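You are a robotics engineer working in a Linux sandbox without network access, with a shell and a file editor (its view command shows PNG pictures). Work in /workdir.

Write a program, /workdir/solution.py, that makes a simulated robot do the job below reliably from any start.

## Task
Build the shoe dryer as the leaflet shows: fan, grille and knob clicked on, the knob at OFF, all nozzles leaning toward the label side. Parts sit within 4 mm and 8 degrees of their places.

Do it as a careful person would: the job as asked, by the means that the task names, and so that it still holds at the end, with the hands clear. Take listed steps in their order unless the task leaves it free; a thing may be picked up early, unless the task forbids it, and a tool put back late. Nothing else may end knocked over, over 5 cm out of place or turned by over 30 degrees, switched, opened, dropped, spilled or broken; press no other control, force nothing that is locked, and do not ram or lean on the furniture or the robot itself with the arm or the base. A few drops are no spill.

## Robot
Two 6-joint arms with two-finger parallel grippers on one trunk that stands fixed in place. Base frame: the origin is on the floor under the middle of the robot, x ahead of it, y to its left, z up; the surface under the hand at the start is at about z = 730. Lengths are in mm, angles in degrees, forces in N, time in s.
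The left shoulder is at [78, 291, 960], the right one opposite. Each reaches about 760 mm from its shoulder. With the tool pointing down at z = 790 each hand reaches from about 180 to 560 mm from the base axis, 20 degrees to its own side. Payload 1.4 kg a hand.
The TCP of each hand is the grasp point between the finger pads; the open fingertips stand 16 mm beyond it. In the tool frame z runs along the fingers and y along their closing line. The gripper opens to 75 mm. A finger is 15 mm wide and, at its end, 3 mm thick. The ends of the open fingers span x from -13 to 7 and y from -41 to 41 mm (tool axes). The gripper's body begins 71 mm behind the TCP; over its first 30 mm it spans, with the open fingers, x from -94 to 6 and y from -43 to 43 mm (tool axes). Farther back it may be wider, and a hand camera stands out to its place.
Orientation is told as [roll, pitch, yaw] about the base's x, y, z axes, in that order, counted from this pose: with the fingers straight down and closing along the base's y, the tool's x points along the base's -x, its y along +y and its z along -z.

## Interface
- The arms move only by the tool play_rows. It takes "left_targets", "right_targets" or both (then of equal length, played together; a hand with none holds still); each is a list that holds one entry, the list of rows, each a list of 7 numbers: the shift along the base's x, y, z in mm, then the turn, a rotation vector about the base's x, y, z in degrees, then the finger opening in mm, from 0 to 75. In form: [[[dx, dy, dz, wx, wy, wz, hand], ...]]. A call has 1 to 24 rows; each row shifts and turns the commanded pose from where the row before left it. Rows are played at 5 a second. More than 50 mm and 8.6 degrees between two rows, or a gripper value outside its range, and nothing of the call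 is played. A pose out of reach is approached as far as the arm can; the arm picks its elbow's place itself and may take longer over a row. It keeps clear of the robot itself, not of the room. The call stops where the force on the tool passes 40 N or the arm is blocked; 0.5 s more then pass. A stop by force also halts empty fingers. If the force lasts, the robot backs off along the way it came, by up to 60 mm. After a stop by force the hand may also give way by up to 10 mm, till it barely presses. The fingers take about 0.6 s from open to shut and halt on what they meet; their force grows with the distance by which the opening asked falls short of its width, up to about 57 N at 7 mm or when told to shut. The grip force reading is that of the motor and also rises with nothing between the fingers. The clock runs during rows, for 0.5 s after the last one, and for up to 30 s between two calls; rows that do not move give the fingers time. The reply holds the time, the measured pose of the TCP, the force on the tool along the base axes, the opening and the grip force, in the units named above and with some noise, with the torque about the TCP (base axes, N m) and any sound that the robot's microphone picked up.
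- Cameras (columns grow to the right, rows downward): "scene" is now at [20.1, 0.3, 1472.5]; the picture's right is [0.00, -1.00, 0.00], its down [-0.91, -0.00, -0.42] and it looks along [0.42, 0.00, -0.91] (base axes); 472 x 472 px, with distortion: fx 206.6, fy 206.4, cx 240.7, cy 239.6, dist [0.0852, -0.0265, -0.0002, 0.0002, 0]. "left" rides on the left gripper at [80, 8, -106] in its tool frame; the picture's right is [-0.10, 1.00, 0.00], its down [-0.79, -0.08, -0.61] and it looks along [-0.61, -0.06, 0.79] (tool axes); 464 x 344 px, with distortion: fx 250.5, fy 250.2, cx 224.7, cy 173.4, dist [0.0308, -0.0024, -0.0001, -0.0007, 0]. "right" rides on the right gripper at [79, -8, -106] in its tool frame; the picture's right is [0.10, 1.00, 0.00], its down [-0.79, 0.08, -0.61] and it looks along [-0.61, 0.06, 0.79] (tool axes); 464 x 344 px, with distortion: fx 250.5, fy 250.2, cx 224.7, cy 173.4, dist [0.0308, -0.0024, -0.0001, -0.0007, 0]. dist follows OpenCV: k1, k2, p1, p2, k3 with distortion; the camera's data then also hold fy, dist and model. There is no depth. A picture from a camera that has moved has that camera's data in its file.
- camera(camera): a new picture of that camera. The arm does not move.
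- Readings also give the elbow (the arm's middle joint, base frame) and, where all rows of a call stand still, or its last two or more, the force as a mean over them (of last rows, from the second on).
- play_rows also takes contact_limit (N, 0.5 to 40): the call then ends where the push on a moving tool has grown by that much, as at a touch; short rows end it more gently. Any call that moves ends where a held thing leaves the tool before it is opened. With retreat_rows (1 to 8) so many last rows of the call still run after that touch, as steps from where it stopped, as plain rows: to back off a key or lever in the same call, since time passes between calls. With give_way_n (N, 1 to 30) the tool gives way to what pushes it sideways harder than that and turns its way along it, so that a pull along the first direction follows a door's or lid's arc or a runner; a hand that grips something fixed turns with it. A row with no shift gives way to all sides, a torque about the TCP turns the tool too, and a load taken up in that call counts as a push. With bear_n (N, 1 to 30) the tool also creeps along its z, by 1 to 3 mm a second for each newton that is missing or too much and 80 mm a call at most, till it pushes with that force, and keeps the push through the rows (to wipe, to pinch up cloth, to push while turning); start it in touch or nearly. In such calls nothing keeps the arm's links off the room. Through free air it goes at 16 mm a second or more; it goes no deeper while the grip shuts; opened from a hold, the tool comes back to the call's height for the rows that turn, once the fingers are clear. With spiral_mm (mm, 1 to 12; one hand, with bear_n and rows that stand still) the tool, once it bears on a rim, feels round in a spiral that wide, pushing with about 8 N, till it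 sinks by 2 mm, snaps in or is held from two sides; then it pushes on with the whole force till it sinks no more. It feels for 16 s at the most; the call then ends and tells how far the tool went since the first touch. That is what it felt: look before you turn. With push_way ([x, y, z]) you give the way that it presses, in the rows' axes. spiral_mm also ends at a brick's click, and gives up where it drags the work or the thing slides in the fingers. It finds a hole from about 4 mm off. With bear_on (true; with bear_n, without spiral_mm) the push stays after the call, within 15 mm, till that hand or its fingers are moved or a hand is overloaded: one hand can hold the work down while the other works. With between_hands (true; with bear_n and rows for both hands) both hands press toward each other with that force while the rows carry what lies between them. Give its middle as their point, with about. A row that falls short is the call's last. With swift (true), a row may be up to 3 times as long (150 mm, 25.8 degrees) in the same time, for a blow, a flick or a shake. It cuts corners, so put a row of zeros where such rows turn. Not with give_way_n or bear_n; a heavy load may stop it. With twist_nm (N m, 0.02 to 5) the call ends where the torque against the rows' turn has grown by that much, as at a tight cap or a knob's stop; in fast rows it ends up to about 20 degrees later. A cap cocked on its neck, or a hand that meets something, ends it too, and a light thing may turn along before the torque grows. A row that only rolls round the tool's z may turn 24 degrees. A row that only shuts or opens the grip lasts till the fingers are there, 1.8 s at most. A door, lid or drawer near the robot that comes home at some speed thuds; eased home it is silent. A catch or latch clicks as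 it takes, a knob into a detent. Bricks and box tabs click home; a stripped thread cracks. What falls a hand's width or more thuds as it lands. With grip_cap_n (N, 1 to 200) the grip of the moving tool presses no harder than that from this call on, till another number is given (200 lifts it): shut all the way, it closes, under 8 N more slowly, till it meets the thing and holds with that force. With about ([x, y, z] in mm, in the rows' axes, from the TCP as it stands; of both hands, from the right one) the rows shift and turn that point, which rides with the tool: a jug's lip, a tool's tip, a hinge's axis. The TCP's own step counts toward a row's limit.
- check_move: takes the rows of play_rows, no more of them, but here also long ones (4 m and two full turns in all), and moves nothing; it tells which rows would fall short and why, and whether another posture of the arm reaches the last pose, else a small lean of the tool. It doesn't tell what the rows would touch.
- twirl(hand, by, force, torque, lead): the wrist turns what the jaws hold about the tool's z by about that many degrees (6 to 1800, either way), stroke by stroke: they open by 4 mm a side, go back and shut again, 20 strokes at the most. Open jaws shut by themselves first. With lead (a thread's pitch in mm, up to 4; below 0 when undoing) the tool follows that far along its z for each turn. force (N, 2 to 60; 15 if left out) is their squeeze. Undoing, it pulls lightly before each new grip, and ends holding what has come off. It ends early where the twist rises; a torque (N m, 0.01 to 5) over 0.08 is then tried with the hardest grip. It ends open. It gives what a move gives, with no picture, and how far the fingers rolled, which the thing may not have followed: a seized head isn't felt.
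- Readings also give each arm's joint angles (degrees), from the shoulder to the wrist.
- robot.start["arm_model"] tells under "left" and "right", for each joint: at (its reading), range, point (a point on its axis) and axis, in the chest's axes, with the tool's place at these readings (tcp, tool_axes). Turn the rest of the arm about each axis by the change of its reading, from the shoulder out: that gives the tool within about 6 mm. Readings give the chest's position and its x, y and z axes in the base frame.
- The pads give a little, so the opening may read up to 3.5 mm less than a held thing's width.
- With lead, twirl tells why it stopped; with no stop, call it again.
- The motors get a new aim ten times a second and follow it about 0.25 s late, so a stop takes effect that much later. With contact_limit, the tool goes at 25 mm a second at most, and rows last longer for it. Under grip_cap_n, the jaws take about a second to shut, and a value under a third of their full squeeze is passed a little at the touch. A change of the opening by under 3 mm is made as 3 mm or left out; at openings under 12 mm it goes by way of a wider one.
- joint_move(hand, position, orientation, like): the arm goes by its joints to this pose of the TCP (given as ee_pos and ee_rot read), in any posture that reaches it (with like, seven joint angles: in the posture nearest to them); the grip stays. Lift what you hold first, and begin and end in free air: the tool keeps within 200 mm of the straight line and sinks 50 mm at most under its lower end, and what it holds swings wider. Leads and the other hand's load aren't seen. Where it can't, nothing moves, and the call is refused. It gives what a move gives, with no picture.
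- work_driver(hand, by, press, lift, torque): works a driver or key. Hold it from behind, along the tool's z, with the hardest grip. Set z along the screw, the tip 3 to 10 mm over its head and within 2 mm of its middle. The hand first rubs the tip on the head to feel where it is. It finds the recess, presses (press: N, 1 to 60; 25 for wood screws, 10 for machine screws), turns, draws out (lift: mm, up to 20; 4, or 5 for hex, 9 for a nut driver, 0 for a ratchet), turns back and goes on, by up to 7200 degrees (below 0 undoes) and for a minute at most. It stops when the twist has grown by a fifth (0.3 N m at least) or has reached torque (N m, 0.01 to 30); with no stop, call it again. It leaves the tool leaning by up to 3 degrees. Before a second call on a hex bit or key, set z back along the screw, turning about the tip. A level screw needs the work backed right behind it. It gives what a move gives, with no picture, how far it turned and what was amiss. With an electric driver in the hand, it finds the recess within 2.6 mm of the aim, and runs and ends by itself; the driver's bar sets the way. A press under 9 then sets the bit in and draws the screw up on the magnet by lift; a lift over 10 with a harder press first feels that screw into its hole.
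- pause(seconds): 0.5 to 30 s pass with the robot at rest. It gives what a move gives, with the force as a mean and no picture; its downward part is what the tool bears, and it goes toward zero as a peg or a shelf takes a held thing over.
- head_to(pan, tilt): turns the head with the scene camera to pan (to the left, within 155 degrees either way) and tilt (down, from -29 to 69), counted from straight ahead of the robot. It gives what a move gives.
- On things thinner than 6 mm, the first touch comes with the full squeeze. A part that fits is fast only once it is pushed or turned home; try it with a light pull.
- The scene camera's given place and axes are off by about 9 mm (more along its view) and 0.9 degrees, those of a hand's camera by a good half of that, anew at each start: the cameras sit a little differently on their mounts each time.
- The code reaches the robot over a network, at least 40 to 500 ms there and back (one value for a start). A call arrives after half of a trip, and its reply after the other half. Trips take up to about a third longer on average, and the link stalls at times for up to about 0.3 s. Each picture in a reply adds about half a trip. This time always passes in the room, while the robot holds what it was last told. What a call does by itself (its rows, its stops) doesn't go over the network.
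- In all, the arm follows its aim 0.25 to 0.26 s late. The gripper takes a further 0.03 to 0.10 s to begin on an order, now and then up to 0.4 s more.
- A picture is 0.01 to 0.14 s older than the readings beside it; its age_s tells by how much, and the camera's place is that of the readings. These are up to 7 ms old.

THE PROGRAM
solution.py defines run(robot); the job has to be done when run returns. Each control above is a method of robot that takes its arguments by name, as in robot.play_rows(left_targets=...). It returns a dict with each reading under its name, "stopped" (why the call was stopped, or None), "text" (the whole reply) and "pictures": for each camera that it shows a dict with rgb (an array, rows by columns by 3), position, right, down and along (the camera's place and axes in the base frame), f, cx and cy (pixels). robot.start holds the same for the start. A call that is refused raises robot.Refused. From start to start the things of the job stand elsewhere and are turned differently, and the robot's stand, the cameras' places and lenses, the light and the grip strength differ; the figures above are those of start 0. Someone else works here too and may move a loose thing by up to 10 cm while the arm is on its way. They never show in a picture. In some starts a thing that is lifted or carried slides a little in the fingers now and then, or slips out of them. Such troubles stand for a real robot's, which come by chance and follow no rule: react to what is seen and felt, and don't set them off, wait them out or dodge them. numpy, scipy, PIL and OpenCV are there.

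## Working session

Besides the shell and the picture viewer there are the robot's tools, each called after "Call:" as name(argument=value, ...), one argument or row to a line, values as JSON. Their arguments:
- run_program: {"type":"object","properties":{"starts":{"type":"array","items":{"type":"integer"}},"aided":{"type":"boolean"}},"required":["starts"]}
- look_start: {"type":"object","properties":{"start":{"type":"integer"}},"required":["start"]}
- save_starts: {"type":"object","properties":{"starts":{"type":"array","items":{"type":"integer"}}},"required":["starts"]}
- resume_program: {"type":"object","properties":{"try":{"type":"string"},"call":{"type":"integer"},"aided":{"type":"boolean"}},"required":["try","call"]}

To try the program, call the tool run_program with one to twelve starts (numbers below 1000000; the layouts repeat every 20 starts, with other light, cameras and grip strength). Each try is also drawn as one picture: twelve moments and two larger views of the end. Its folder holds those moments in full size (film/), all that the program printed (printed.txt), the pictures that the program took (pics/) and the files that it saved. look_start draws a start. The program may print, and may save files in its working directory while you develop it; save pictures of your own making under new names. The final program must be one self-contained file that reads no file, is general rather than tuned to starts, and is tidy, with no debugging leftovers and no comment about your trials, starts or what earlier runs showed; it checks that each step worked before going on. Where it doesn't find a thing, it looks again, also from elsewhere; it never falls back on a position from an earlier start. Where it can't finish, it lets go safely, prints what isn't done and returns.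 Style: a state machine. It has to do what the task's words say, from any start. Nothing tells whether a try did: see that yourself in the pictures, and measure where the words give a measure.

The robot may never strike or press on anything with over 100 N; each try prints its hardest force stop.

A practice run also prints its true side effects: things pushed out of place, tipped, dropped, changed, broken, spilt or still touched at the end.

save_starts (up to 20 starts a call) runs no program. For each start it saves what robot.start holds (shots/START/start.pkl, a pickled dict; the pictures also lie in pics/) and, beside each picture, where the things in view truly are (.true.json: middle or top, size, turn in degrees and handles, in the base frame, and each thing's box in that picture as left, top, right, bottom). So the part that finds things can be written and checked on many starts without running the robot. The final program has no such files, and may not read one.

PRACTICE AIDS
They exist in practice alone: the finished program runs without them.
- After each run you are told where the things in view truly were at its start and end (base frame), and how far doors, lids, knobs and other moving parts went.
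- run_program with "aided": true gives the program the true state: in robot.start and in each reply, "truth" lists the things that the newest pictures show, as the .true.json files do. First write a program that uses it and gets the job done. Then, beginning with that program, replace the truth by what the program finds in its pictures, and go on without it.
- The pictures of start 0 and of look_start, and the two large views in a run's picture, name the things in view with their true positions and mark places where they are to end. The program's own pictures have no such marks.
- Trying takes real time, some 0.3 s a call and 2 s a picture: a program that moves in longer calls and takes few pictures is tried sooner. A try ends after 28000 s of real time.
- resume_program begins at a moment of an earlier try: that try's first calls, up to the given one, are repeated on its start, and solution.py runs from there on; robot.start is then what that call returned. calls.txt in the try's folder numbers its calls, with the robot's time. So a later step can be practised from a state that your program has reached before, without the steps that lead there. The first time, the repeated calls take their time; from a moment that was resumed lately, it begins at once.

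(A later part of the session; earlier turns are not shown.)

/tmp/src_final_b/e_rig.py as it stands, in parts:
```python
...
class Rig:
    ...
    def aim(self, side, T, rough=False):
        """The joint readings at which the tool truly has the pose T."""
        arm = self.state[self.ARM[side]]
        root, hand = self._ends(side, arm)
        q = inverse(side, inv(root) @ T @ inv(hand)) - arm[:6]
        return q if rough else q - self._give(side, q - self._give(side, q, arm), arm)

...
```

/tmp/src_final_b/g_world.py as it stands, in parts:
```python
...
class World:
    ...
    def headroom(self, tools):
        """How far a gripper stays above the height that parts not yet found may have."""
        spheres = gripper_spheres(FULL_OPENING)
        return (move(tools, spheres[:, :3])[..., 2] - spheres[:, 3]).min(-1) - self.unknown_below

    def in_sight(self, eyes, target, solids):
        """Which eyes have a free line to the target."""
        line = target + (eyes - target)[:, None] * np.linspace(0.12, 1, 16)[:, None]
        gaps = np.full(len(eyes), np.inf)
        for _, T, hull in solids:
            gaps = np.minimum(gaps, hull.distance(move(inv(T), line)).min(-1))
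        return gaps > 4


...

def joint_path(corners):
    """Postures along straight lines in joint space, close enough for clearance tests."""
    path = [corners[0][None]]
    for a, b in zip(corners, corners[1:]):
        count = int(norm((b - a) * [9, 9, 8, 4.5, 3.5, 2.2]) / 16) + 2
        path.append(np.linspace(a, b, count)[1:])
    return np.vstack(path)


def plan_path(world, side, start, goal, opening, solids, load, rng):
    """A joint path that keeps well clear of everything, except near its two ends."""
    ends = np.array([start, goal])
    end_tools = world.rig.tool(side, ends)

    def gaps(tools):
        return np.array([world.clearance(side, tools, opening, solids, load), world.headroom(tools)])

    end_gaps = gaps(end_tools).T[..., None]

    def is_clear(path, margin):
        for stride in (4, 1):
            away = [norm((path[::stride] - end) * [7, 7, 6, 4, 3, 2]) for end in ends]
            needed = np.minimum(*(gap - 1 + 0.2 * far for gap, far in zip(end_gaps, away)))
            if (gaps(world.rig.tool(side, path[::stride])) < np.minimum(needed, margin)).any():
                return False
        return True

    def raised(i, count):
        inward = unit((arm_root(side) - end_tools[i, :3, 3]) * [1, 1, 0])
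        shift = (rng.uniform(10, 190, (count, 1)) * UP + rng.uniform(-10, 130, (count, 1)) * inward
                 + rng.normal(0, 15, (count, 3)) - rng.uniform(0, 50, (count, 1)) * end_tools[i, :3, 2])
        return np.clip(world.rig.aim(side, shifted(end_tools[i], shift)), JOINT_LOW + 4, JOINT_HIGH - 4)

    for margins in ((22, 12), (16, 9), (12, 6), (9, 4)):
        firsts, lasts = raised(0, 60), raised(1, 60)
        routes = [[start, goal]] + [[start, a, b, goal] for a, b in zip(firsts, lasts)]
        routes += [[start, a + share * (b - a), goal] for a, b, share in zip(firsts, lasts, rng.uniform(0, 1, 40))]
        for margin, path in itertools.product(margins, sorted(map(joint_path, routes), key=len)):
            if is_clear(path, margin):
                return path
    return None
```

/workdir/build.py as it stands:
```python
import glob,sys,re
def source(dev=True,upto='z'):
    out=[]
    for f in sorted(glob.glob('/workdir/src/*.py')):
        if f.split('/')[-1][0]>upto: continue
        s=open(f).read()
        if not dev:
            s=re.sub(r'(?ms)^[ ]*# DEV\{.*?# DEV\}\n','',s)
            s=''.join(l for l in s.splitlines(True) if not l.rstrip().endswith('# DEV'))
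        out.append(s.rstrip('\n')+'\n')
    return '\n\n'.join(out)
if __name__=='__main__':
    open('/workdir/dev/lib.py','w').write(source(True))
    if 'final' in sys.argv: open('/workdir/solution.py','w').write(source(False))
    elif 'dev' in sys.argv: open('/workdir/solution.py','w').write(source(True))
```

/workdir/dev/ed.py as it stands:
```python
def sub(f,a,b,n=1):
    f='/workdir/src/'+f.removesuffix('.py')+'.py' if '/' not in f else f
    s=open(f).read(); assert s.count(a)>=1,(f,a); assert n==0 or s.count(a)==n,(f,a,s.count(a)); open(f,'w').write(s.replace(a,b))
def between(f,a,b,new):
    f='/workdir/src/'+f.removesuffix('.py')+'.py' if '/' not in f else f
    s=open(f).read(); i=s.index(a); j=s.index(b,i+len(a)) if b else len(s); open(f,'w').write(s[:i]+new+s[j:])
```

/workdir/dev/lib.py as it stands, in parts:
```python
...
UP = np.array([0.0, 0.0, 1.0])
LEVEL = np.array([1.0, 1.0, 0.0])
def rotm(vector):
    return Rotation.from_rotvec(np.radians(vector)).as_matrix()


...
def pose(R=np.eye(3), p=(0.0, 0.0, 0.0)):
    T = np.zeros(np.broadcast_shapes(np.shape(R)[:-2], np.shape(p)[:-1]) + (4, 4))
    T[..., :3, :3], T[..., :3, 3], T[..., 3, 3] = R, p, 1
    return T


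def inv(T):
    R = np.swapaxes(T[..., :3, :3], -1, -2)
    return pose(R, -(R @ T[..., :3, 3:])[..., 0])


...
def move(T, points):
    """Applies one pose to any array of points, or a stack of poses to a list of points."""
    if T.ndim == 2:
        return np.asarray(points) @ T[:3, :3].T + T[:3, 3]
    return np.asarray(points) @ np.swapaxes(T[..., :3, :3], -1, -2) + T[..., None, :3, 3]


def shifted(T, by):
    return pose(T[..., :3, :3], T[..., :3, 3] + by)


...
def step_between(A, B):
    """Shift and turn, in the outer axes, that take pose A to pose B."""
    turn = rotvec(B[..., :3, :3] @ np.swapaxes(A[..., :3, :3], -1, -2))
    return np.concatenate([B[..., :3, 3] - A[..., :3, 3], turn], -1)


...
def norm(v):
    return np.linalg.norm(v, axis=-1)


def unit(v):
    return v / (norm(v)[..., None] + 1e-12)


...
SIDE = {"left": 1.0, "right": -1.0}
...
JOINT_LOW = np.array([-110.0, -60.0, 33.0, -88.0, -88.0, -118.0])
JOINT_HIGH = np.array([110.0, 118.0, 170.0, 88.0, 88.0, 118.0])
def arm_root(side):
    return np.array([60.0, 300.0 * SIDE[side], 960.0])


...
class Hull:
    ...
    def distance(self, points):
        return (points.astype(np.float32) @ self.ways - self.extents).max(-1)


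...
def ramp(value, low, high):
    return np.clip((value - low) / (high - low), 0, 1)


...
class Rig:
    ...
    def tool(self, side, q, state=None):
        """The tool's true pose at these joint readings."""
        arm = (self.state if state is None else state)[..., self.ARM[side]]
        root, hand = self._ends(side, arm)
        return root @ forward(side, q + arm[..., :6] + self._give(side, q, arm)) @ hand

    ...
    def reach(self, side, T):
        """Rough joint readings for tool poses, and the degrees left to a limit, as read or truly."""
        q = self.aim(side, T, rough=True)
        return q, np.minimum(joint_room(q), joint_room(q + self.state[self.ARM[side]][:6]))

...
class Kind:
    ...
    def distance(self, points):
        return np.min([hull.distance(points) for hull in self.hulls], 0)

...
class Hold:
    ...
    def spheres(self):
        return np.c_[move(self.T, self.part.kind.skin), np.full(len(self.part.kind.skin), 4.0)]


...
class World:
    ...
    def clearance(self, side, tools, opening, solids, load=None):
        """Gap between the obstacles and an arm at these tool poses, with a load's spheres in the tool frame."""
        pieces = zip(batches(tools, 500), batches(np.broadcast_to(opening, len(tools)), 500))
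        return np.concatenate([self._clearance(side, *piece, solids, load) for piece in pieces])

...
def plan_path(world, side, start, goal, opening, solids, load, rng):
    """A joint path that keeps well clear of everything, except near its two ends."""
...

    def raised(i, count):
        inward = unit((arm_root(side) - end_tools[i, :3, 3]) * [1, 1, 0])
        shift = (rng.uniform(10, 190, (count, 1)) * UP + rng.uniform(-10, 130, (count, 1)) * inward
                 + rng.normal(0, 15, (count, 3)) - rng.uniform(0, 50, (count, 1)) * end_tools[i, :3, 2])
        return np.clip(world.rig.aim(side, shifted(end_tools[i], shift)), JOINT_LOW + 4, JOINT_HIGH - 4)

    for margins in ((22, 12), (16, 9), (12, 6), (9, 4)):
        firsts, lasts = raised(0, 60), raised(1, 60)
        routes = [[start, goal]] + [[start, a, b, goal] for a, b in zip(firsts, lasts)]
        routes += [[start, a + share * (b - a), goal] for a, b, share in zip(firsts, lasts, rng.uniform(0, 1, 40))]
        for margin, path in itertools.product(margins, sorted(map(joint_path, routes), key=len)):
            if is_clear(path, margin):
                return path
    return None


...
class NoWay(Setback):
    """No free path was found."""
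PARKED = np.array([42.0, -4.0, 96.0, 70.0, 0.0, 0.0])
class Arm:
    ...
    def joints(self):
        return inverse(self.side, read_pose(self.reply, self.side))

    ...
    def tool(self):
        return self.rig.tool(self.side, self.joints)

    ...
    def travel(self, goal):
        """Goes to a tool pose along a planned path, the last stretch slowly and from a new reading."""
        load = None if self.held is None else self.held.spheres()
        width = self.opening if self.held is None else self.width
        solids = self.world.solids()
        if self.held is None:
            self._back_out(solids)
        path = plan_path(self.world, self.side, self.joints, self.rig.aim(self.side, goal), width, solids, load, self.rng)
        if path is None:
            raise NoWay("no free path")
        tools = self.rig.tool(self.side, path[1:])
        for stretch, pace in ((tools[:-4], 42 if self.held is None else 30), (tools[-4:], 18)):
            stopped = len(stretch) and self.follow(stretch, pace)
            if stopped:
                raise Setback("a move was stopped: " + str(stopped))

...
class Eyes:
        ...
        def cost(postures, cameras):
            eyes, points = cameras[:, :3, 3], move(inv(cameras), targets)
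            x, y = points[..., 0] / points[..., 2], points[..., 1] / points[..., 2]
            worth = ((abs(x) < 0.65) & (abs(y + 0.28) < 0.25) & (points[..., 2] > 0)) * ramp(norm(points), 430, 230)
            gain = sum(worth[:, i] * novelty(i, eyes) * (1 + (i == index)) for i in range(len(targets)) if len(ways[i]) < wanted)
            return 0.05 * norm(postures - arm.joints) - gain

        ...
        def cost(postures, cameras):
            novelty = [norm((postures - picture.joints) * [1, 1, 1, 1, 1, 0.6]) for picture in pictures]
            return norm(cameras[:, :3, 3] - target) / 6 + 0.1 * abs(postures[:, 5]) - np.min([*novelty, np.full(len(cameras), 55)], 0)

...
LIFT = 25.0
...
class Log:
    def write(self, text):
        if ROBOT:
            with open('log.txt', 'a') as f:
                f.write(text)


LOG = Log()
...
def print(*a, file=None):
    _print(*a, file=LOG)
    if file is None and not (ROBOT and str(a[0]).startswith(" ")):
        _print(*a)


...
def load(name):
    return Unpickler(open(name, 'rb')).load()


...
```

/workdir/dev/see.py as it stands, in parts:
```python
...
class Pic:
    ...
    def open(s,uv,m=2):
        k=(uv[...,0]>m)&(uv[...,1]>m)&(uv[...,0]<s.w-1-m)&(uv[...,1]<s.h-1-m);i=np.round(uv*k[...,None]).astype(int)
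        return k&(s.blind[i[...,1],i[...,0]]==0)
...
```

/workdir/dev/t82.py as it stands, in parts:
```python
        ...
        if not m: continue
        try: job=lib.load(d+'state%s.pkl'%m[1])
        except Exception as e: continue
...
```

```bash
cd /workdir; for r in 033_start11 041_start25 049_start43; do echo == $r; grep -A9 "has slipped out" runs/$r/log.txt | grep -v "creep\|shot" | cut -c1-130 | head -9; grep "Not done" runs/$r/log.txt; done; echo; n=$(grep -n "hand met something" runs/055_start82/log.txt | head -1 | cut -d: -f1); sed -n "$((n-26)),$((n+8))p" runs/055_start82/log.txt | cut -c1-200; sed -n '/def creep/,/def retreat/p' src/h_arm.py
```

```text
== 033_start11
INSERT: the fan has slipped out
229 RECOVER 456.2
229 FIND 456.2
  targets [[453, -46, 811], [445, 30, 812], [445, -190, 812]]
    fan [0.35] [452. -48. 815.]
256 FIND 518.3
  targets [[445, 30, 812], [445, -190, 812], [512, -479, 751], [517, 321, 751], [514, -299, 751], [652, -480, 751], [654, -300, 75
    fan [0.43, 0.11, 0.12, 0.07, 0.08] [453. -45. 815.]
306 FIND 631.8
Not done: a fan is not fitted.
Not done: a filter is not fitted.
Not done: a knob is not fitted.
Not done: a grille is not fitted.
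Not done: a long tube is not fitted.
Not done: a long tube is not fitted.
Not done: a short tube is not fitted.
Not done: a short tube is not fitted.
Not done: a small nozzle is not fitted.
Not done: a small nozzle is not fitted.
Not done: a large nozzle is not fitted.
Not done: a large nozzle is not fitted.
== 041_start25
RECOVER: the small nozzle has slipped out
873 RECOVER 1268.0
873 FIND 1268.0
  targets [[370, -117, 750], [415, -190, 752], [360, -205, 752]]
    small nozzle [0.91] [ 396. -199.  751.]
890 CHOOSE 1301.9
   small nozzle [(8.5, [('left', [491.0, 243.0, 741.0], 0), ('left', [370.0, 50.0, 740.0], 0), ('right', [370.0, 50.0, 740.0], 40)
891 PICK 1301.9
    refit small nozzle True 86 1.0 [-3.2 -1.1 -0.2  0.2  0.6  0.3] -0.26
Not done: a small nozzle is not fitted.
Not done: a large nozzle is not fitted.
Not done: a large nozzle is not fitted.
== 049_start43
RECOVER: the large nozzle has slipped out
830 RECOVER 1325.3
830 FIND 1325.3
  targets [[521, 210, 750], [440, 255, 752], [515, 235, 752]]
    in seat large nozzle 0.0 [ 1.3 -1.6  0.6 -2.4 -1.8 -0.7]
    large nozzle [0.92] [477. 241. 755.]
847 CHOOSE 1361.2
   large nozzle [(11.4, [('left', [517.0, 224.0, 752.0], 44), ('left', [355.0, 129.0, 740.0], 20), ('right', [355.0, 129.0, 740.0]
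848 PICK 1361.2

    refit short tube True 99 0.73 [ -2.9   0.4   0.2 -10.5   1.6  -0.5] -0.18
    shot 031 short tube
      creep 2.8 [-2.7  8.1 -3.8] [-10.3   1.9  -0.5] 0.0 [-2.  -1.4  0.1]
      creep 0.0 [ 1.7 -0.3  1.1] [-0.3  0.1  0.1] -0.5 [-2.2 -0.2 -0.4]
      creep 31.4 [-0.4 -1.2  0.1] [-0.3  0.   0.1] 0.0 [-2.5 -0.5  0. ]
      creep 24.6 [ 1.6 -0.2  0.9] [-0.  -0.2  0.2] 0.0 [-1.9  0.1  0.5]
      creep 17.2 [ 0.4  1.1 -0.1] [ 0.  -0.2  0.4] 0.0 [-2.3 -0.5  0.4]
      creep 8.5 [-1.2 -1.  -0.4] [ 0.1 -0.1  0.4] 0.0 [-7.9 -1.5  1.8]
      creep 2.4 [-0.7  0.1 -0.4] [ 0.  -0.1  0.3] 1.9 [-3.3 -0.6  3.3]
      creep 1.9 [-0.9 -0.3 -0.4] [ 0.  -0.1  0.3] 3.7 [-1.9  0.2  2.5]
      creep 1.8 [-0.9 -0.1 -0.5] [ 0.1 -0.2  0.2] 5.3 [-3.3  0.1  3.6]
      creep 1.6 [-0.9 -0.1 -0.5] [ 0.1 -0.2  0.1] 6.8 [-4.1 -0.7  4. ]
      creep 1.5 [-0.9 -0.  -0.5] [ 0.1 -0.3  0. ] 8.2 [-2.2  0.6  4.9]
      creep 1.4 [-1.  -0.2 -0.5] [ 0.1 -0.2  0. ] 9.4 [-2.9  1.   5.6]
      creep 1.2 [-1.  -0.1 -0.5] [ 0.2 -0.3 -0.1] 10.5 [-2.2  0.6  6.9]
      creep 1.1 [-0.9 -0.  -0.5] [ 0.2 -0.2 -0.1] 11.3 [-1.4  1.1  7.2]
      creep 0.9 [-1.   0.  -0.6] [ 0.1 -0.2 -0.3] 12.3 [-2.   1.   8.1]
      creep 0.9 [-1.   0.  -0.5] [ 0.2 -0.2 -0.3] 13.1 [-1.9  1.5  8.3]
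      creep 0.8 [-0.9 -0.  -0.5] [ 0.1 -0.1 -0.4] 13.9 [-2.6 -0.1  8.8]
    refit short tube True 105 0.65 [ 1.5 -0.7 -0.2 -0.  -0.6  0.7] -0.38
    shot 032 short tube
    before [ 1.3 -2.1 -2.4 -0.5  1.2 -0. ]
    width 32.5 33.7 [ 1.7 -1.9 -1.9 -0.5  1.1 -0. ]
      creep 25.0 [0. 0. 0.] [0. 0. 0.] 6.0 [ 6.6  1.5 -1. ]
      creep 24.0 [ 0.3 -1.   0. ] [ 0.   0.  -0.1] 11.7 [ 1.4  0.5 -0.4]
      creep 22.7 [4.7 2.6 0. ] [ 0.4 -1.   0.1] 16.0 [-0.9  0.  -0.5]
PICK: the hand met something
601 RECOVER 897.7 MB 257 377
    hold [(13, 65), (13, 65), (16, 67), (18, 64)] [-0.6  0.1 -0.6 -0.  -1.2  0.6] -0.32
602 CARRY 897.7 MB 257 377
   carry [(8.7, [('right', [456.0, -32.0, 784.0], 61), ('right', [259.0, -298.0, 740.0], 61), ('right', [259.0, -298.0, 740.0], 10), ('right', [456.0, -32.0, 784.0], 10)])]
602 PUT_DOWN 897.7 MB 257 377
    hold [(25, 67), (27, 65), (47, 68)] [-1.3  0.1  2.   3.3  2.5 -0.4] 0.2
      creep 13.0 [-0.1  3.5  0. ] [ 1.9  1.7 -2.7] 0.0 [-0.9 -0.1  0.3]
      creep 7.4 [-1.1  0.8  0. ] [ 0.8  0.1 -0.9] 1.7 [-0.4 -0.7  0.9]
    def creep(self, goal, way=-UP, point=(0, 0, 0), stride=6.0, within=0.8, touch=0.0, give=14.0):
        """Brings a point of the tool to its goal along a way, in short calls that also steer it onto that line.

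        Friction makes each reversal of a joint uncertain, so it never backs up and leaves small turns alone.
        A touch ends it; that is a setback unless it comes within the given distance of the goal.
        """
        spare, wound, bearing = 3, 0.0, -np.inf
        for _ in range(40):
            tool = self.tool
            error = move(goal, point) - move(tool, point)
            ahead, askew = max(error @ way, 0), norm(step_between(tool, goal)[3:]) > 0.8
            across = error - (error @ way) * way
            if ahead < 0.8:
                spare -= 1
                if spare < 0 or (norm(across) < within and not askew):
                    return
            R, advance = (goal if askew else tool)[:3, :3], min(ahead, stride)
            stopped = self.follow(pose(R, move(tool, point) + across + advance * way - R @ point)[None], 10)
            gained = (move(self.tool, point) - move(tool, point)) @ way
            wound += advance - gained
            if gained > 0.75 * advance > 1:
                wound, bearing = 0.0, self.force @ way
            print('      creep', round(float(ahead), 1), across.round(1), step_between(tool, goal)[3:].round(1), round(float(wound), 1), self.force, file=LOG)  # DEV
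            if stopped or wound > give or (wound > 2.5 and bearing - self.force @ way > 3.5):
                if not stopped:
                    self.follow(shifted(self.tool, -wound * way)[None], 10)
                if stopped or ahead - gained > touch:
                    raise Setback("the hand met something")
                return

    def retreat(self, goal, stride=6.0):
```

```bash
cd /workdir; cat > dev/t94.py <<'E'
import lib,glob,sys,re
from lib import *
part=int(sys.argv[1]);runs=sorted(glob.glob('/workdir/runs/05[015]*/log.txt')+glob.glob('/workdir/runs/049*/log.txt'))[part::2]
calls=[0];orig=lib.joint_path
n=0
for log in runs:
    for m in re.finditer(r'^(\d+) CHOOSE',open(log).read(),re.M):
        f=log.replace('log.txt','state%s.pkl'%m[1])
        try: job=lib.load(f)
        except Exception as e: continue
        w=job.world
        for side,arm in job.arms.items():
            goal=PARKED*[SIDE[side],1,1,1,1,1]
            if abs(arm.joints-goal).max()>8 and arm.held is None:
                solids=w.solids();t=time.time();n+=1
                path=plan_path(w,side,arm.joints,goal,arm.opening,solids,None,arm.rng);t=time.time()-t
                if t>.45 or path is None:
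                    tools=arm.tool@pose(p=np.outer(np.arange(0,61,10),-UP))
                    print(f[14:],side,job.part and job.part.kind.name,path is not None,round(t,1),w.clearance(side,tools,arm.opening,solids).round(1),w.rig.reach(side,tools)[1].round(),flush=True)
print(n)
E
cd dev; export OMP_NUM_THREADS=1 OPENBLAS_NUM_THREADS=1; (timeout 550 python3 t94.py 0 & timeout 550 python3 t94.py 1; wait) 2>&1 | cut -c1-190 | tail -40
```

```text
Traceback (most recent call last):
  File "/workdir/dev/t94.py", line 19, in <module>
    print(f[14:],side,job.part and job.part.kind.name,path is not None,round(t,1),w.clearance(side,tools,arm.opening,solids).round(1),w.rig.reach(side,tools)[1].round(),flush=True)
    ~~~~~^^^^^^^^^^^^^^^^^^^^^^^^^^^^^^^^^^^^^^^^^^^^^^^^^^^^^^^^^^^^^^^^^^^^^^^^^^^^^^^^^^^^^^^^^^^^^^^^^^^^^^^^^^^^^^^^^^^^^^^^^^^^^^^^^^^^^^^^^^^^^^^^^^^^^^^^^^^^^^^^^^^^^^^^^^^
TypeError: print() got an unexpected keyword argument 'flush'
Traceback (most recent call last):
  File "/workdir/dev/t94.py", line 19, in <module>
    print(f[14:],side,job.part and job.part.kind.name,path is not None,round(t,1),w.clearance(side,tools,arm.opening,solids).round(1),w.rig.reach(side,tools)[1].round(),flush=True)
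    ~~~~~^^^^^^^^^^^^^^^^^^^^^^^^^^^^^^^^^^^^^^^^^^^^^^^^^^^^^^^^^^^^^^^^^^^^^^^^^^^^^^^^^^^^^^^^^^^^^^^^^^^^^^^^^^^^^^^^^^^^^^^^^^^^^^^^^^^^^^^^^^^^^^^^^^^^^^^^^^^^^^^^^^^^^^^^^^^
TypeError: print() got an unexpected keyword argument 'flush'
```

```bash
cd /workdir; sed -i 's/,flush=True)/)/; s/^part=int/from builtins import print\npart=int/' dev/t94.py; cd dev; export OMP_NUM_THREADS=1 OPENBLAS_NUM_THREADS=1; (timeout 550 python3 -u t94.py 0 & timeout 550 python3 -u t94.py 1; wait) 2>&1 | cut -c1-190 | tail -40
```

```text
049_start41/state504.pkl left long tube True 0.8 [ 0.9  0.8  3.   7.4 14.7 23.2 31.2] [28. 27. 25. 24. 22. 20. 18.]
049_start40/state2628.pkl left large nozzle True 0.5 [-0.3  1.6  6.2 12.2 19.1 25.9 33.2] [36. 34. 33. 31. 30. 28. 26.]
049_start41/state569.pkl right long tube True 0.8 [ 1.   1.9  5.4 11.3 18.7 26.4 34.8] [20. 19. 18. 17. 15. 13. 11.]
049_start40/state2754.pkl left large nozzle True 0.8 [ 2.5  4.2  6.5 11.5 17.2 24.3 32. ] [31. 32. 32. 32. 31. 31. 31.]
049_start41/state1077.pkl right large nozzle True 0.6 [ 2.6  5.2  9.3 15.4 22.2 29.1 36. ] [22. 20. 18. 16. 14. 12. 10.]
049_start43/state1012.pkl right large nozzle True 0.6 [ 3.4  4.9  6.9 11.4 16.  23.8 31.6] [46. 47. 48. 49. 50. 50. 51.]
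050_start50/state968.pkl left large nozzle True 0.5 [ 4.   5.6  8.6 13.5 19.7 27.1 35.2] [32. 32. 32. 32. 32. 32. 31.]
050_start50/state1196.pkl right large nozzle True 0.6 [ 2.6  5.1  9.4 15.4 22.  28.8 35.6] [33. 32. 30. 28. 27. 25. 23.]
049_start48/state1184.pkl left large nozzle True 3.7 [ 8.2  8.6 10.6 14.3 20.6 27.4 33. ] [26. 26. 26. 26. 26. 26. 25.]
050_start60/state1092.pkl left large nozzle True 0.5 [ 1.5  3.2  6.1 11.3 17.5 25.2 33. ] [35. 35. 35. 35. 34. 34. 34.]
050_start96/state615.pkl right long tube True 0.9 [18.2 15.2 12.3 11.3 11.7 11.6 11.2] [16. 15. 13. 11. 10.  9.  8.]
050_start96/state689.pkl right long tube True 1.0 [ 2.3  3.3  6.2 11.7 19.1 26.6 34.5] [29. 28. 26. 24. 23. 21. 19.]
050_start57/state1076.pkl left large nozzle True 0.5 [ 4.   5.6  8.3 13.6 19.7 27.1 35. ] [32. 32. 33. 33. 33. 33. 33.]
055_start71/state1036.pkl right large nozzle True 0.9 [ 3.7  5.   7.6 12.5 18.2 25.6 33.3] [38. 38. 38. 38. 38. 38. 37.]
050_start62/state667.pkl right short tube True 4.3 [7.3 2.3 1.5 1.3 3.1 6.7 7.6] [31. 28. 25. 23. 20. 18. 16.]
055_start78/state437.pkl left long tube True 0.9 [13.7 18.7 17.  12.5  7.9  3.3 -1.2] [12. 10.  7.  5.  2. -1. -3.]
050_start62/state852.pkl right long tube True 0.8 [ 14.5  17.5   8.7  -0.1  -8.8 -17.6 -21.4] [39. 39. 38. 37. 36. 35. 34.]
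122
055_start72/state891.pkl right small nozzle True 0.8 [ 13.1   5.3  -2.6 -10.5 -16.9 -23.1 -29.2] [  5.   2.  -1.  -3.  -6.  -9. -11.]
055_start72/state1068.pkl right large nozzle True 0.7 [ 3.5  5.1  7.4 12.2 17.9 25.1 32.9] [30. 30. 30. 30. 30. 30. 29.]
055_start75/state500.pkl left long tube True 0.6 [-0.2 -0.1  0.5  9.4 17.9 27.8 37.6] [21. 19. 17. 15. 13. 11.  8.]
055_start75/state946.pkl right large nozzle True 4.7 [ 9.5 11.1 13.8 18.4 24.8 31.2 37.8] [48. 47. 47. 47. 47. 47. 47.]
055_start75/state1009.pkl right large nozzle True 0.9 [ 3.   4.3  6.4 11.1 16.6 23.9 31.6] [42. 42. 41. 39. 38. 36. 34.]
055_start82/state843.pkl right long tube True 0.8 [ 14.9  15.7   7.   -1.7 -10.5 -19.2 -20.5] [41. 40. 40. 39. 38. 37. 36.]
156
```

```bash
cd /workdir; sed -n 1,27p src/g_world.py; cat > /tmp/e1.py <<'E'
from ed import *
sub('g_world','''    def in_sight(self, eyes, target, solids):''','''    def peril(self, points):
        """From 0 to 1, how likely a part that falls from these points is to roll off the table."""
        height = points[..., 2] - self.rig.level
        inside = -self.table.distance(points * LEVEL + (self.rig.level + 240) * UP)
        return ramp(inside - 0.6 * height, 140, -80)

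    def in_sight(self, eyes, target, solids):''')
sub('g_world','''    for margins in ((22, 12), (16, 9), (12, 6), (9, 4)):
''','''    def cost(path):
        return len(path) if load is None else len(path) + 6 * world.peril(move(world.rig.tool(side, path), load[:, :3]).mean(1)).sum()

    for margins in ((22, 12), (16, 9), (12, 6), (9, 4)):
''')
sub('g_world','sorted(map(joint_path, routes), key=len)','sorted(map(joint_path, routes), key=cost)')
sub('g_world','''    """A joint path that keeps well clear of everything, except near its two ends."""''','''    """A joint path that keeps well clear of everything, except near its two ends, and keeps a load low over the table."""''')
sub('g_world','''            away = [norm((path[::stride] - end) * [7, 7, 6, 4, 3, 2]) for end in ends]''','''            away = [norm((path[::stride] - end) * LEVERS) for end in ends]''')
sub('g_world','''def joint_path(corners):''','''def way_out(world, side, start, opening, solids, load, rng):
    """A short joint path out of a tight spot: straight steps that gain room and never lose much of it."""
    path = start[None]
    for _ in range(3):
        steps = unit(rng.normal(size=(500, 6))) * rng.uniform(10, 60, (500, 1)) / LEVERS
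        lines = np.linspace(path[-1], np.clip(path[-1] + steps, JOINT_LOW + 1, JOINT_HIGH - 1), 7, axis=1)
        tools = world.rig.tool(side, lines.reshape(-1, 6))
        gaps = np.minimum(world.clearance(side, tools, opening, solids, load), world.headroom(tools)).reshape(-1, 7)
        best = np.where(gaps.min(1) > gaps[0, 0] - 1, gaps[:, -1], -np.inf).argmax()
        if gaps[0, 0] < 22 and gaps[best].min() > gaps[0, 0] - 1:
            path = np.vstack([path, lines[best, 2::2]])
    return path


def joint_path(corners):''')
sub('h_arm','''        path = plan_path(self.world, self.side, self.joints, self.rig.aim(self.side, goal), width, solids, load, self.rng)
        if path is None:
            raise NoWay("no free path")
        tools = self.rig.tool(self.side, path[1:])
''','''        lead, end, scene = self.joints[None], self.rig.aim(self.side, goal), (width, solids, load, self.rng)
        path = plan_path(self.world, self.side, lead[-1], end, *scene)
        if path is None:
            lead = way_out(self.world, self.side, lead[-1], *scene)
            print('    way out', len(lead), file=LOG)  # DEV
            path = plan_path(self.world, self.side, lead[-1], end, *scene) if len(lead) > 1 else None
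        if path is None:
            raise NoWay("no free path")
        tools = self.rig.tool(self.side, np.vstack([lead[1:], path[1:]]))
''')
E
grep -n "JOINT_LOW =\|JOINT_HIGH =" src/*.py; grep -n "def table_top" -A12 src/e_rig.py | head -30; grep -n "world.table =" -B3 -A3 src/*.py
```

```text
# ---------------------------------------------------------------- keeping clear


class World:
    """The table, the fixtures and the parts, as obstacles."""

    REACH = 60.0

    def __init__(self, rig):
        self.rig, self.parts, self.table, self.refuted = rig, [], None, []
        self.unknown_below = TABLE_LEVEL + 150

    def solids(self, skip=()):
        """Every obstacle as (owner, pose, hull)."""
        found = [("trunk", np.eye(4), hull) for hull in (TRUNK, *SHOULDERS)]
        for name, fixture in FIXTURES.items():
            T = self.rig.place(name)
            found += [(name, T, hull) for hull in fixture.hulls]
        found += [(part, part.T, hull) for part in self.parts if part.T is not None for hull in part.kind.hulls]
        return [solid for solid in found if solid[0] not in skip]

    def carry_fitted(self):
        """Keeps the fitted parts on the base as its estimated place changes."""
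        for part in self.parts:
            if part.fitted is not None:
                part.T = self.rig.place("base") @ part.fitted

src/a_geometry.py:133:JOINT_LOW = np.array([-110.0, -60.0, 33.0, -88.0, -88.0, -118.0])
src/a_geometry.py:134:JOINT_HIGH = np.array([110.0, 118.0, 170.0, 88.0, 88.0, 118.0])
src/i_eyes.py-222-        self.rig.put("board", search_board(picture, self.rig.level))
src/i_eyes.py-223-        self.rig.put("leaflet", search_leaflet(picture, self.rig.level))
src/i_eyes.py-224-        results = self.learn(picture, ("board", "base", "leaflet"))
src/i_eyes.py:225:        self.world.table = search_table(picture, self.rig.level, self.rig.place("board"))
src/i_eyes.py-226-        return picture, results
src/i_eyes.py-227-
src/i_eyes.py-228-    def survey(self, side):
```

```bash
cd /workdir; cat >> /tmp/e1.py <<'E'
sub('a_geometry','''JOINT_HIGH = np.array([110.0, 118.0, 170.0, 88.0, 88.0, 118.0])
''','''JOINT_HIGH = np.array([110.0, 118.0, 170.0, 88.0, 88.0, 118.0])
# About how far the hand moves for each degree of each joint.
LEVERS = np.array([7.0, 7.0, 6.0, 4.0, 3.0, 2.0])
''')
sub('j_plan','''            place_costs.append(self.REGRIP + 3 * (number > 0) + 6 * (number > 2) + 5 * (number > 4) + 2 * ramp(gaps[fits], 50, 18))
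''','''            risks = 2 * ramp(gaps[fits], 50, 18) + 3 * world.peril(tries[fits, :3, 3] + 2 * LIFT * UP)
            place_costs.append(self.REGRIP + 3 * (number > 0) + 6 * (number > 2) + 5 * (number > 4) + risks)
''')
E
cd dev; cp lib.py lib_b.py; PYTHONPATH=. python3 /tmp/e1.py; cd ..; python3 build.py > /dev/null
cat > dev/t95.py <<'E'
import sys,importlib,glob,re
lib=importlib.import_module(sys.argv[1]);globals().update({k:v for k,v in vars(lib).items() if not k.startswith('__')})
from builtins import print
rows=[]
for log in sorted(glob.glob('/workdir/runs/055*/log.txt')):
    for m in re.finditer(r'^(\d+) (INSERT|PUT_DOWN)',open(log).read(),re.M):
        job=lib.load(log.replace('log.txt','state%s.pkl'%m[1]));w=job.world;arm=job.busy_arm;hold=arm.held
        goal=shifted(job.leg.target,(LIFT+job.seat.depth*job.leg.final)*UP)@inv(hold.T);t=time.time()
        path=plan_path(w,arm.side,arm.joints,w.rig.aim(arm.side,goal),arm.width,w.solids(),hold.spheres(),arm.rng);t=time.time()-t
        tools=w.rig.tool(arm.side,path);c=move(tools@hold.T,[hold.part.kind.centre])[:,0]
        h=c[:,2]-w.rig.level;inside=-w.table.distance(c*LEVEL+(w.rig.level+240)*UP)
        gap=w.clearance(arm.side,tools,arm.width,w.solids(),hold.spheres())
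        rows.append((len(path),h.mean(),h.max(),inside.min(),(inside<30).sum(),ramp(inside-.6*h,140,-80).sum(),np.median(gap),t))
print(sys.argv[1],len(rows),'len hmean hmax minside overedge peril gap t',np.mean(rows,0).round(2))
E
cd dev; export OMP_NUM_THREADS=1 OPENBLAS_NUM_THREADS=1; (python3 t95.py lib_b & python3 t95.py lib; wait) 2>&1 | tail
```

```text
lib_b 91 len hmean hmax minside overedge peril gap t [ 42.71 142.75 190.57 144.99   0.04   9.11  43.94   0.14]
lib 91 len hmean hmax minside overedge peril gap t [ 43.51 141.19 188.16 144.31   0.09   8.29  42.35   0.21]
```

```bash
cd /workdir/dev; export OMP_NUM_THREADS=1 OPENBLAS_NUM_THREADS=1; python3 - <<'E'
s=open('lib.py').read()
a=s.replace("shift = (rng.uniform(10, 190, (count, 1)) * UP + rng.uniform(-10, 130, (count, 1)) * inward","shift = (rng.uniform(10, 190, (count, 1)) * UP + rng.uniform(-10, 130, (count, 1)) * inward").replace("""        return np.clip(world.rig.aim(side, shifted(end_tools[i], shift)), JOINT_LOW""","""        shift = shift * (1 if load is None else rng.uniform(.1,1,(count,1)))
        return np.clip(world.rig.aim(side, shifted(end_tools[i], shift)), JOINT_LOW""").replace("raised(0, 60), raised(1, 60)","raised(0, 150), raised(1, 150)").replace("rng.uniform(0, 1, 40))]","rng.uniform(0, 1, 100))]")
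open('lib_x.py','w').write(a)
b=s.replace("raised(0, 60), raised(1, 60)","raised(0, 150), raised(1, 150)").replace("rng.uniform(0, 1, 40))]","rng.uniform(0, 1, 100))]").replace("rng.uniform(-10, 130, (count, 1)) * inward","rng.uniform(-10 if load is None else -90, 130, (count, 1)) * inward")
open('lib_y.py','w').write(b)
E
(python3 t95.py lib_x & python3 t95.py lib_y; wait) 2>&1 | tail
```

```text
lib_y 91 len hmean hmax minside overedge peril gap t [ 42.01 135.33 179.35 145.67   0.07   6.82  39.49   0.47]
lib_x 91 len hmean hmax minside overedge peril gap t [ 41.33 130.32 172.29 145.76   0.13   6.89  36.15   0.67]
```

```bash
cd /workdir; cat > /tmp/e1.py <<'E'
from ed import *
sub('g_world','rng.uniform(-10, 130, (count, 1)) * inward','rng.uniform(-10 if load is None else -90, 130, (count, 1)) * inward')
sub('g_world','raised(0, 60), raised(1, 60)','raised(0, 110), raised(1, 110)')
sub('g_world','rng.uniform(0, 1, 40))]','rng.uniform(0, 1, 70))]')
E
cd dev; rm lib_x.py lib_y.py; PYTHONPATH=. python3 /tmp/e1.py; cd ..; python3 build.py > /dev/null
cat > dev/t96.py <<'E'
import lib,sys
from lib import *
from builtins import print
cases=[('049_start48/state1184','left'),('050_start62/state667','right'),('055_start75/state946','right'),('050_start96/state615','right'),('055_start72/state891','right'),('055_start78/state437','left')][int(sys.argv[1])::2]
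for f,side in cases:
    job=lib.load('/workdir/runs/%s.pkl'%f);w=job.world;arm=job.arms[side];rng=arm.rng;goal=PARKED*[SIDE[side],1,1,1,1,1];solids=w.solids();out=[]
    for k in range(7):
        q=w.rig.aim(side,arm.tool@pose(rotm(rng.normal(0,2,3)),rng.normal(0,3,3)+rng.uniform(0,20)*UP))
        g=w.clearance(side,w.rig.tool(side,q[None]),arm.opening,solids)[0]
        scene=(arm.opening,solids,None,rng);t=time.time()
        p=plan_path(w,side,q,goal,*scene)
        if p is None:
            lead=way_out(w,side,q,*scene);p=plan_path(w,side,lead[-1],goal,*scene)
            print(f,'stuck',g.round(1),w.clearance(side,w.rig.tool(side,lead),arm.opening,solids).round(),p is not None,round(time.time()-t,1))
        else: out.append((float(g.round()),round(time.time()-t,1)))
    print(f,out)
E
cd dev; export OMP_NUM_THREADS=1 OPENBLAS_NUM_THREADS=1; (timeout 550 python3 -u t96.py 0 & timeout 550 python3 -u t96.py 1; wait) 2>&1 | cut -c1-190 | tail -40
```

```text
050_start62/state667 [(7.0, 0.0), (8.0, 6.9), (10.0, 0.0), (8.0, 7.6), (6.0, 0.0), (7.0, 0.5), (9.0, 0.2)]
050_start96/state615 [(11.0, 1.2), (15.0, 1.6), (15.0, 0.7), (10.0, 4.5), (12.0, 0.6), (16.0, 0.3), (13.0, 0.2)]
055_start78/state437 [(11.0, 1.6), (12.0, 1.5), (4.0, 0.6), (9.0, 0.7), (9.0, 4.0), (11.0, 0.5), (11.0, 1.8)]
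049_start48/state1184 [(7.0, 1.3), (6.0, 1.1), (7.0, 11.2), (4.0, 1.6), (7.0, 8.2), (6.0, 7.1), (8.0, 9.1)]
055_start75/state946 [(6.0, 0.5), (8.0, 6.1), (8.0, 1.4), (10.0, 0.0), (7.0, 0.1), (8.0, 0.9), (9.0, 7.1)]
055_start72/state891 [(6.0, 0.3), (12.0, 1.3), (-4.0, 0.1), (2.0, 0.3), (14.0, 0.2), (4.0, 0.3), (10.0, 1.2)]
```

```bash
cd /workdir/dev; python3 - <<'E'
s=open('t96.py').read()
s=s.replace("p=plan_path(w,side,q,goal,*scene)\n","p=None\n").replace("range(7)","range(3)").replace("p is not None,round","p is not None and (w.clearance(side,w.rig.tool(side,p),arm.opening,solids).min().round(),step_between(*w.rig.tool(side,lead[[0,-1]])).round()),round")
open('t97.py','w').write(s)
E
export OMP_NUM_THREADS=1 OPENBLAS_NUM_THREADS=1; (timeout 550 python3 -u t97.py 0 & timeout 550 python3 -u t97.py 1; wait) 2>&1 | cut -c1-190 | sed 's/np.float64//;s/array//' | grep stuck
```

```text
050_start62/state667 stuck 7.1 [ 7. 13. 17. 26.] ((26.0), ([ 26., -31.,  23.,  -4.,  -6.,  -4.])) 4.6
049_start48/state1184 stuck 6.7 [ 7. 13. 33. 54.] ((54.0), ([27.,  8., 73., -4., -6., -2.])) 6.8
050_start62/state667 stuck 3.3 [ 3.  6.  9. 19. 23. 32. 40.] ((40.0), ([ 52., -77.,  23., -15., -22.,  -5.])) 4.4
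050_start62/state667 stuck 7.2 [ 7. 11. 21. 36.] ((36.0), ([ 45., -40.,  32.,  -1., -15., -12.])) 4.3
049_start48/state1184 stuck 0.8 [ 1. 10. 31. 54.] ((53.0), ([ 58.,  13.,  44.,   7., -16.,  -3.])) 8.6
050_start96/state615 stuck 11.3 [11. 17. 21. 28.] ((22.0), ([ 11., -37.,  -9.,  -4.,   2.,  -6.])) 5.7
049_start48/state1184 stuck 6.4 [ 6. 14. 37. 52.] ((52.0), ([61., 34., 51., -4., -9.,  4.])) 6.5
050_start96/state615 stuck 11.6 [12. 17. 21. 28.] ((23.0), ([ 12., -33., -11.,  -6.,  -9.,  -3.])) 7.3
055_start75/state946 stuck 5.7 [ 6. 14. 35. 58.] ((58.0), ([ 56.,  -3.,  40.,   4., -15.,  -6.])) 6.2
050_start96/state615 stuck 14.5 [14. 20. 27. 29.] ((28.0), ([ 15., -43., -30.,  -9.,  -3.,  -7.])) 6.9
055_start75/state946 stuck 3.5 [ 4.  7. 29. 56.] ((56.0), ([ 53., -55.,  55.,  -8., -11.,  -3.])) 6.0
055_start78/state437 stuck 10.9 [11. 13. 20. 32.] ((23.0), ([  4., -42.,  14., -17.,  -3.,   5.])) 4.5
055_start75/state946 stuck 9.4 [ 9. 20. 41. 60.] ((60.0), ([ 60.,   2.,  43.,  -0., -14.,  -2.])) 5.8
055_start78/state437 stuck 10.6 [11. 14. 22. 34.] ((22.0), ([ -5., -34.,  17., -21., -14.,  12.])) 5.0
055_start72/state891 stuck 5.6 [ 6. 17. 35. 43.] ((27.0), ([ 30.,  61.,  44.,  15., -11.,   0.])) 6.0
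055_start78/state437 stuck 2.8 [ 3.  9. 18. 27.] ((27.0), ([ -2., -61.,  14., -11.,  -2.,  -6.])) 4.1
055_start72/state891 stuck -4.5 [-4.  7. 22. 37.] ((26.0), ([31., 69., 40., 13., -9.,  0.])) 6.3
055_start72/state891 stuck 10.4 [10. 16. 29. 40.] ((35.0), ([33., 50., 37.,  9., -4.,  3.])) 5.8
```

```bash
cd /workdir; cat > /tmp/e1.py <<'E'
from ed import *
between('g_world','def way_out(','def joint_path(','')
between('g_world','def plan_path(',None,'''def way_out(world, side, start, opening, solids, load, rng):
    """A short, straight joint path that gains the most room and never loses much of it; it stays put where there is enough."""

    def gaps(postures):
        tools = world.rig.tool(side, postures.reshape(-1, 6))
        return np.minimum(world.clearance(side, tools, opening, solids, load), world.headroom(tools))

    first = gaps(start)[0]
    if first > 22:
        return start[None]
    steps = unit(rng.normal(size=(400, 6))) * rng.uniform(10, 50, (400, 1)) / LEVERS
    lines = np.linspace(start, np.clip(start + steps, JOINT_LOW + 1, JOINT_HIGH - 1), 7, axis=1)
    room = gaps(lines[:, 1:]).reshape(-1, 6)
    gains = (room[:, -1] - first) * (room.min(1) > first - 1)
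    return lines[gains.argmax(), ::2] if gains.max() > 0 else start[None]


def clear_path(world, side, start, goal, margins, opening, solids, load, rng):
    """A joint path that keeps one of the margins to everything, except near its two ends, and keeps a load low over the table."""
    ends = np.array([start, goal])
    end_tools = world.rig.tool(side, ends)

    def gaps(tools):
        return np.array([world.clearance(side, tools, opening, solids, load), world.headroom(tools)])

    end_gaps = gaps(end_tools).T[..., None]

    def is_clear(path, margin):
        for stride in (4, 1):
            away = [norm((path[::stride] - end) * LEVERS) for end in ends]
            needed = np.minimum(*(gap - 1 + 0.2 * far for gap, far in zip(end_gaps, away)))
            if (gaps(world.rig.tool(side, path[::stride])) < np.minimum(needed, margin)).any():
                return False
        return True

    def raised(i, count):
        inward = unit((arm_root(side) - end_tools[i, :3, 3]) * [1, 1, 0])
        shift = (rng.uniform(10, 190, (count, 1)) * UP + rng.uniform(-10 if load is None else -90, 130, (count, 1)) * inward
                 + rng.normal(0, 15, (count, 3)) - rng.uniform(0, 50, (count, 1)) * end_tools[i, :3, 2])
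        return np.clip(world.rig.aim(side, shifted(end_tools[i], shift)), JOINT_LOW + 4, JOINT_HIGH - 4)

    def cost(path):
        return len(path) if load is None else len(path) + 6 * world.peril(move(world.rig.tool(side, path), load[:, :3]).mean(1)).sum()

    firsts, lasts = raised(0, 110), raised(1, 110)
    routes = [[start, goal]] + [[start, a, b, goal] for a, b in zip(firsts, lasts)]
    routes += [[start, a + share * (b - a), goal] for a, b, share in zip(firsts, lasts, rng.uniform(0, 1, 70))]
    paths = sorted(map(joint_path, routes), key=cost)
    return next((path for margin in margins for path in paths if is_clear(path, margin)), None)


def plan_path(world, side, start, goal, *scene):
    """A clear joint path. Where none turns up, it edges out of a tight spot first, and by and by makes do with less room."""
    lead = start[None]
    for margins in ((22, 12), (22, 12), (16, 9), (12, 6), (9, 4)):
        path = clear_path(world, side, lead[-1], goal, margins, *scene)
        if path is not None:
            if len(lead) > 1 or margins[0] < 22: print('    way out', len(lead), margins, file=LOG)  # DEV
            return np.vstack([lead[:-1], path])
        lead = np.vstack([lead[:-1], way_out(world, side, lead[-1], *scene)])
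    return None
''')
between('h_arm','        lead, end, scene = self.joints[None]','        for stretch, pace in','''        path = plan_path(self.world, self.side, self.joints, self.rig.aim(self.side, goal), width, solids, load, self.rng)
        if path is None:
            raise NoWay("no free path")
        tools = self.rig.tool(self.side, path[1:])
''')
E
cd dev; PYTHONPATH=. python3 /tmp/e1.py; cd ..; python3 build.py > /dev/null; diff /tmp/src_final_b/h_arm.py src/h_arm.py; cd dev; sed -i 's/out.append((float(g.round()),round(time.time()-t,1)))/out.append((int(g),int(np.sort(w.clearance(side,w.rig.tool(side,p),arm.opening,solids))[5]),round(time.time()-t,1)))/' t96.py; export OMP_NUM_THREADS=1 OPENBLAS_NUM_THREADS=1; (timeout 550 python3 -u t96.py 0 & timeout 550 python3 -u t96.py 1; wait) 2>&1 | cut -c1-190 | tail -40; python3 t95.py lib
```

```text
050_start62/state667 [(7, 22, 0.1), (7, 33, 3.7), (10, 22, 4.2), (5, 22, 0.4), (9, 24, 0.5), (5, 18, 0.5), (0, 20, 0.0)]
050_start96/state615 [(11, 22, 1.3), (14, 16, 1.8), (15, 25, 0.8), (10, 28, 4.8), (7, 14, 2.2), (10, 19, 1.9), (14, 24, 0.1)]
049_start48/state1184 [(6, 33, 1.4), (6, 28, 1.1), (7, 54, 6.4), (8, 55, 7.3), (8, 54, 7.3), (1, 26, 1.1), (7, 52, 6.6)]
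055_start78/state437 [(10, 16, 1.7), (12, 16, 1.6), (4, 20, 0.7), (8, 23, 0.7), (9, 21, 3.7), (6, 18, 0.3), (12, 17, 1.8)]
055_start75/state946 [(5, 22, 0.5), (8, 56, 5.8), (6, 21, 0.5), (5, 24, 0.7), (3, 26, 0.4), (6, 27, 0.7), (4, 25, 1.2)]
055_start72/state891 [(5, 18, 0.4), (11, 13, 1.4), (-3, 20, 0.1), (2, 17, 0.4), (13, 26, 0.2), (4, 24, 0.3), (10, 13, 1.3)]
lib 91 len hmean hmax minside overedge peril gap t [ 42.77 137.23 180.91 145.51   0.05   7.16  41.6    0.35]
```

```bash
cd /workdir; sed -n '424,445p;588,603p' runs/055_start73/log.txt | grep -v creep | cut -c1-220; sed -n '/def see_hold/,/^    def [a-z_]*(/p' src/i_eyes.py | head -60
```

```text
    hold [(-4, 70), (-5, 70), (-6, 70), (-4, 69)] [ 0.2 -0.   0.6 -0.5 -0.2  0.6] -0.22
    shot 032 not held
PICK: the long tube cannot be made out in the fingers
INSERT: the short tube cannot be made out in the fingers
    def see_hold(self, arm, *doubt, spin=0.0):
        """Fits the held part anew in a picture of its hand; returns that picture, or None if nothing fits.

        The doubt is along and about the tool's axes, the spin about the part's own. A part may also have
        slid down between the pads, or swung; such a pose must be clearly the better one.
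        """
        picture, hold = self.shoot(arm.side), arm.held
        kind, back, masked = hold.part.kind, inv(self.rig.mount[arm.side]), copy.copy(picture)
        own = picture.cover(back @ hold.T, [hull.verts for hull in kind.hulls], grow=4)
        masked.blind = picture.blind | (picture.cover(inv(picture.T) @ self.rig.place("base"), HOLES, grow=2) > own)
        views, pads, down = [(masked, back, (), 0.01)], move(inv(hold.T), (0, 0, 9)), -arm.tool[2, :3] * (1, 0, 1)
        sliding = np.r_[2.0 * down @ hold.T[:3, :3], 0, 0, 0]
        near = spread_in_room(hold.T, pads, *doubt) + spread(0, 0, 0, 0, 0, spin) + np.outer(sliding, sliding)
        fit_from = functools.partial(Fit, views, kind.meshes, rough=scant(masked, kind.meshes, back @ hold.T))
        fit = fit_from(hold.T, near)
        merit, count = fit.merit(kind.meshes[0])
        log = [(round(float(merit)), round(float(count)))]  # DEV
        for enough, margin, slide, turn, tries in ((0.85, 0.06, 0, 1, 0), (0.6, 0.15, 2.5, 9, 24), (0.4, 0.2, 7, 32, 96)):
            if merit < enough * count:
                slid = shifted(hold.first if tries else hold.T, np.arange(0, 14, 2)[:, None] * down)
                wide = near + spread_in_room(hold.T, pads, slide, 0, slide, turn / 8, turn, turn / 8) + spread(0, 0, 0, 0, 0, turn / 2)
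                starts = slid[self.rng.integers(5, size=tries)]
                starts = starts @ twist(self.rng.multivariate_normal(np.zeros(6), wide / 2, tries, method="eigh"))
                outlined = [inv(back) @ search_pose(masked, kind.meshes, back @ slid[2], wide, self.rng) for _ in range(tries // 24)]
                fits = [fit_from(start, wide, prior=slid[2] if tries else start) for start in (*slid, *starts, *outlined)]
                merits = np.array([other.merit(kind.meshes[0]) for other in fits])
                best = merits[:, 0].argmax()
                log.append((round(float(merits[best, 0])), round(float(merits[best, 1]))))  # DEV
                if merits[best, 0] > merit + 3 + margin * count:
                    fit, (merit, count) = fits[best], merits[best]
        print('    hold', log, step_between(hold.T @ pose(p=pads), fit.T @ pose(p=pads)).round(1), round(fit.matches[0][2], 2), file=LOG)  # DEV
        if merit < 0.08 * count:
            show(picture, [(kind.meshes, back @ fit.T)], 'not held')  # DEV
            return None
        hold.T = fit.T
        if kind is KNOB:
            hold.T = inv(picture.T @ back) @ with_line(picture.T @ back @ fit.T, [picture])[0]
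        return picture

    def miss_parts(self, picture, more=(), loose=True):
```

```bash
cd /workdir; grep -an "cannot be made\|not held" runs/055_start73/log.txt; n=$(grep -an "not held" runs/055_start73/log.txt | sed -n 2p | cut -d: -f1); grep -a "hold \[" runs/055_start73/log.txt | sed -n 1,40p | grep -a "), (" | cut -c1-150; python3 - <<'E'
import cv2,re,numpy as np
L=open('/workdir/runs/055_start73/log.txt').read()
ns=[int(x) for x in re.findall(r'shot (\d+) not held',L)]
ims=[cv2.imread('/workdir/runs/055_start73/dbg_%03d.jpg'%k) for n in ns for k in (n-1,n)]
ims=[cv2.resize(i,(696,516)) for i in ims]
cv2.imwrite('/tmp/v.png',np.vstack([np.hstack(ims[:2]),np.hstack(ims[2:4])]))
E
```

```text
428:    shot 032 not held
445:PICK: the long tube cannot be made out in the fingers
584:    shot 045 not held
603:INSERT: the short tube cannot be made out in the fingers
    hold [(33, 50), (33, 50)] [-0.4 -0.  -0.8  0.   1.2  0.1] -0.09
    hold [(22, 50), (22, 50), (27, 51)] [ 0.1 -0.   0.1  0.1  0.1 -0.1] -0.01
    hold [(84, 103), (86, 105)] [ 0.3 -0.2  0.3 -0.1 -0.2  0.4] -0.15
    hold [(25, 35), (25, 35)] [-0.1  0.   0.2  0.1  0.2 -0. ] -0.23
    hold [(33, 76), (88, 123)] [ 2.9 -0.2  5.  -0.1 -0.6  0.1] -0.02
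    hold [(74, 121), (74, 121)] [-0.   0.1  0.   0.  -0.2 -0.1] -0.07
    hold [(-4, 70), (-5, 70), (-6, 70), (-4, 69)] [ 0.2 -0.   0.6 -0.5 -0.2  0.6] -0.22
    hold [(60, 73), (60, 73)] [-0.1  0.  -0.1 -0.1  0.2  0.1] 0.07
    hold [(43, 61), (44, 62)] [-1.1  0.  -0.   0.   0.  -1.6] -0.11
    hold [(-8, 56), (-3, 53), (7, 51), (17, 47)] [-4.1  0.   3.  -0.7 -4.2 -0.4] -0.21
    hold [(-5, 54), (-5, 52), (-1, 49), (5, 45)] [-0.1 -0.   0.  -0.  -0.3  0. ] -0.17
    hold [(47, 73), (47, 73)] [-0.   0.   0.  -0.1  0.2  0.1] -0.11
    hold [(42, 61), (43, 62)] [-0.1 -0.   0.4  0.4  0.2  0.5] -0.05
    hold [(43, 60), (43, 60)] [-0.1 -0.  -0.1 -0.  -0.2  0.1] -0.02
    hold [(32, 68), (35, 68), (34, 68)] [ 0.2  0.1  0.9  0.2  1.  -0.1] -0.04
    hold [(34, 68), (33, 67), (32, 67)] [-0.   0.   0.1  0.   0.  -0. ] -0.03
    hold [(42, 76), (42, 76), (43, 77)] [-0.8 -0.  -2.2  0.3  1.2 -0.2] 0.05
    hold [(43, 69), (44, 69)] [-0.2 -0.1 -0.2 -0.1 -1.8  0.1] -0.02
    hold [(58, 74), (59, 74)] [ 0.2  0.1  0.5 -0.1 -0.7 -0.6] -0.28
    hold [(49, 73), (47, 73)] [-0.1 -0.   0.  -0.   0.1  0.1] -0.23
```

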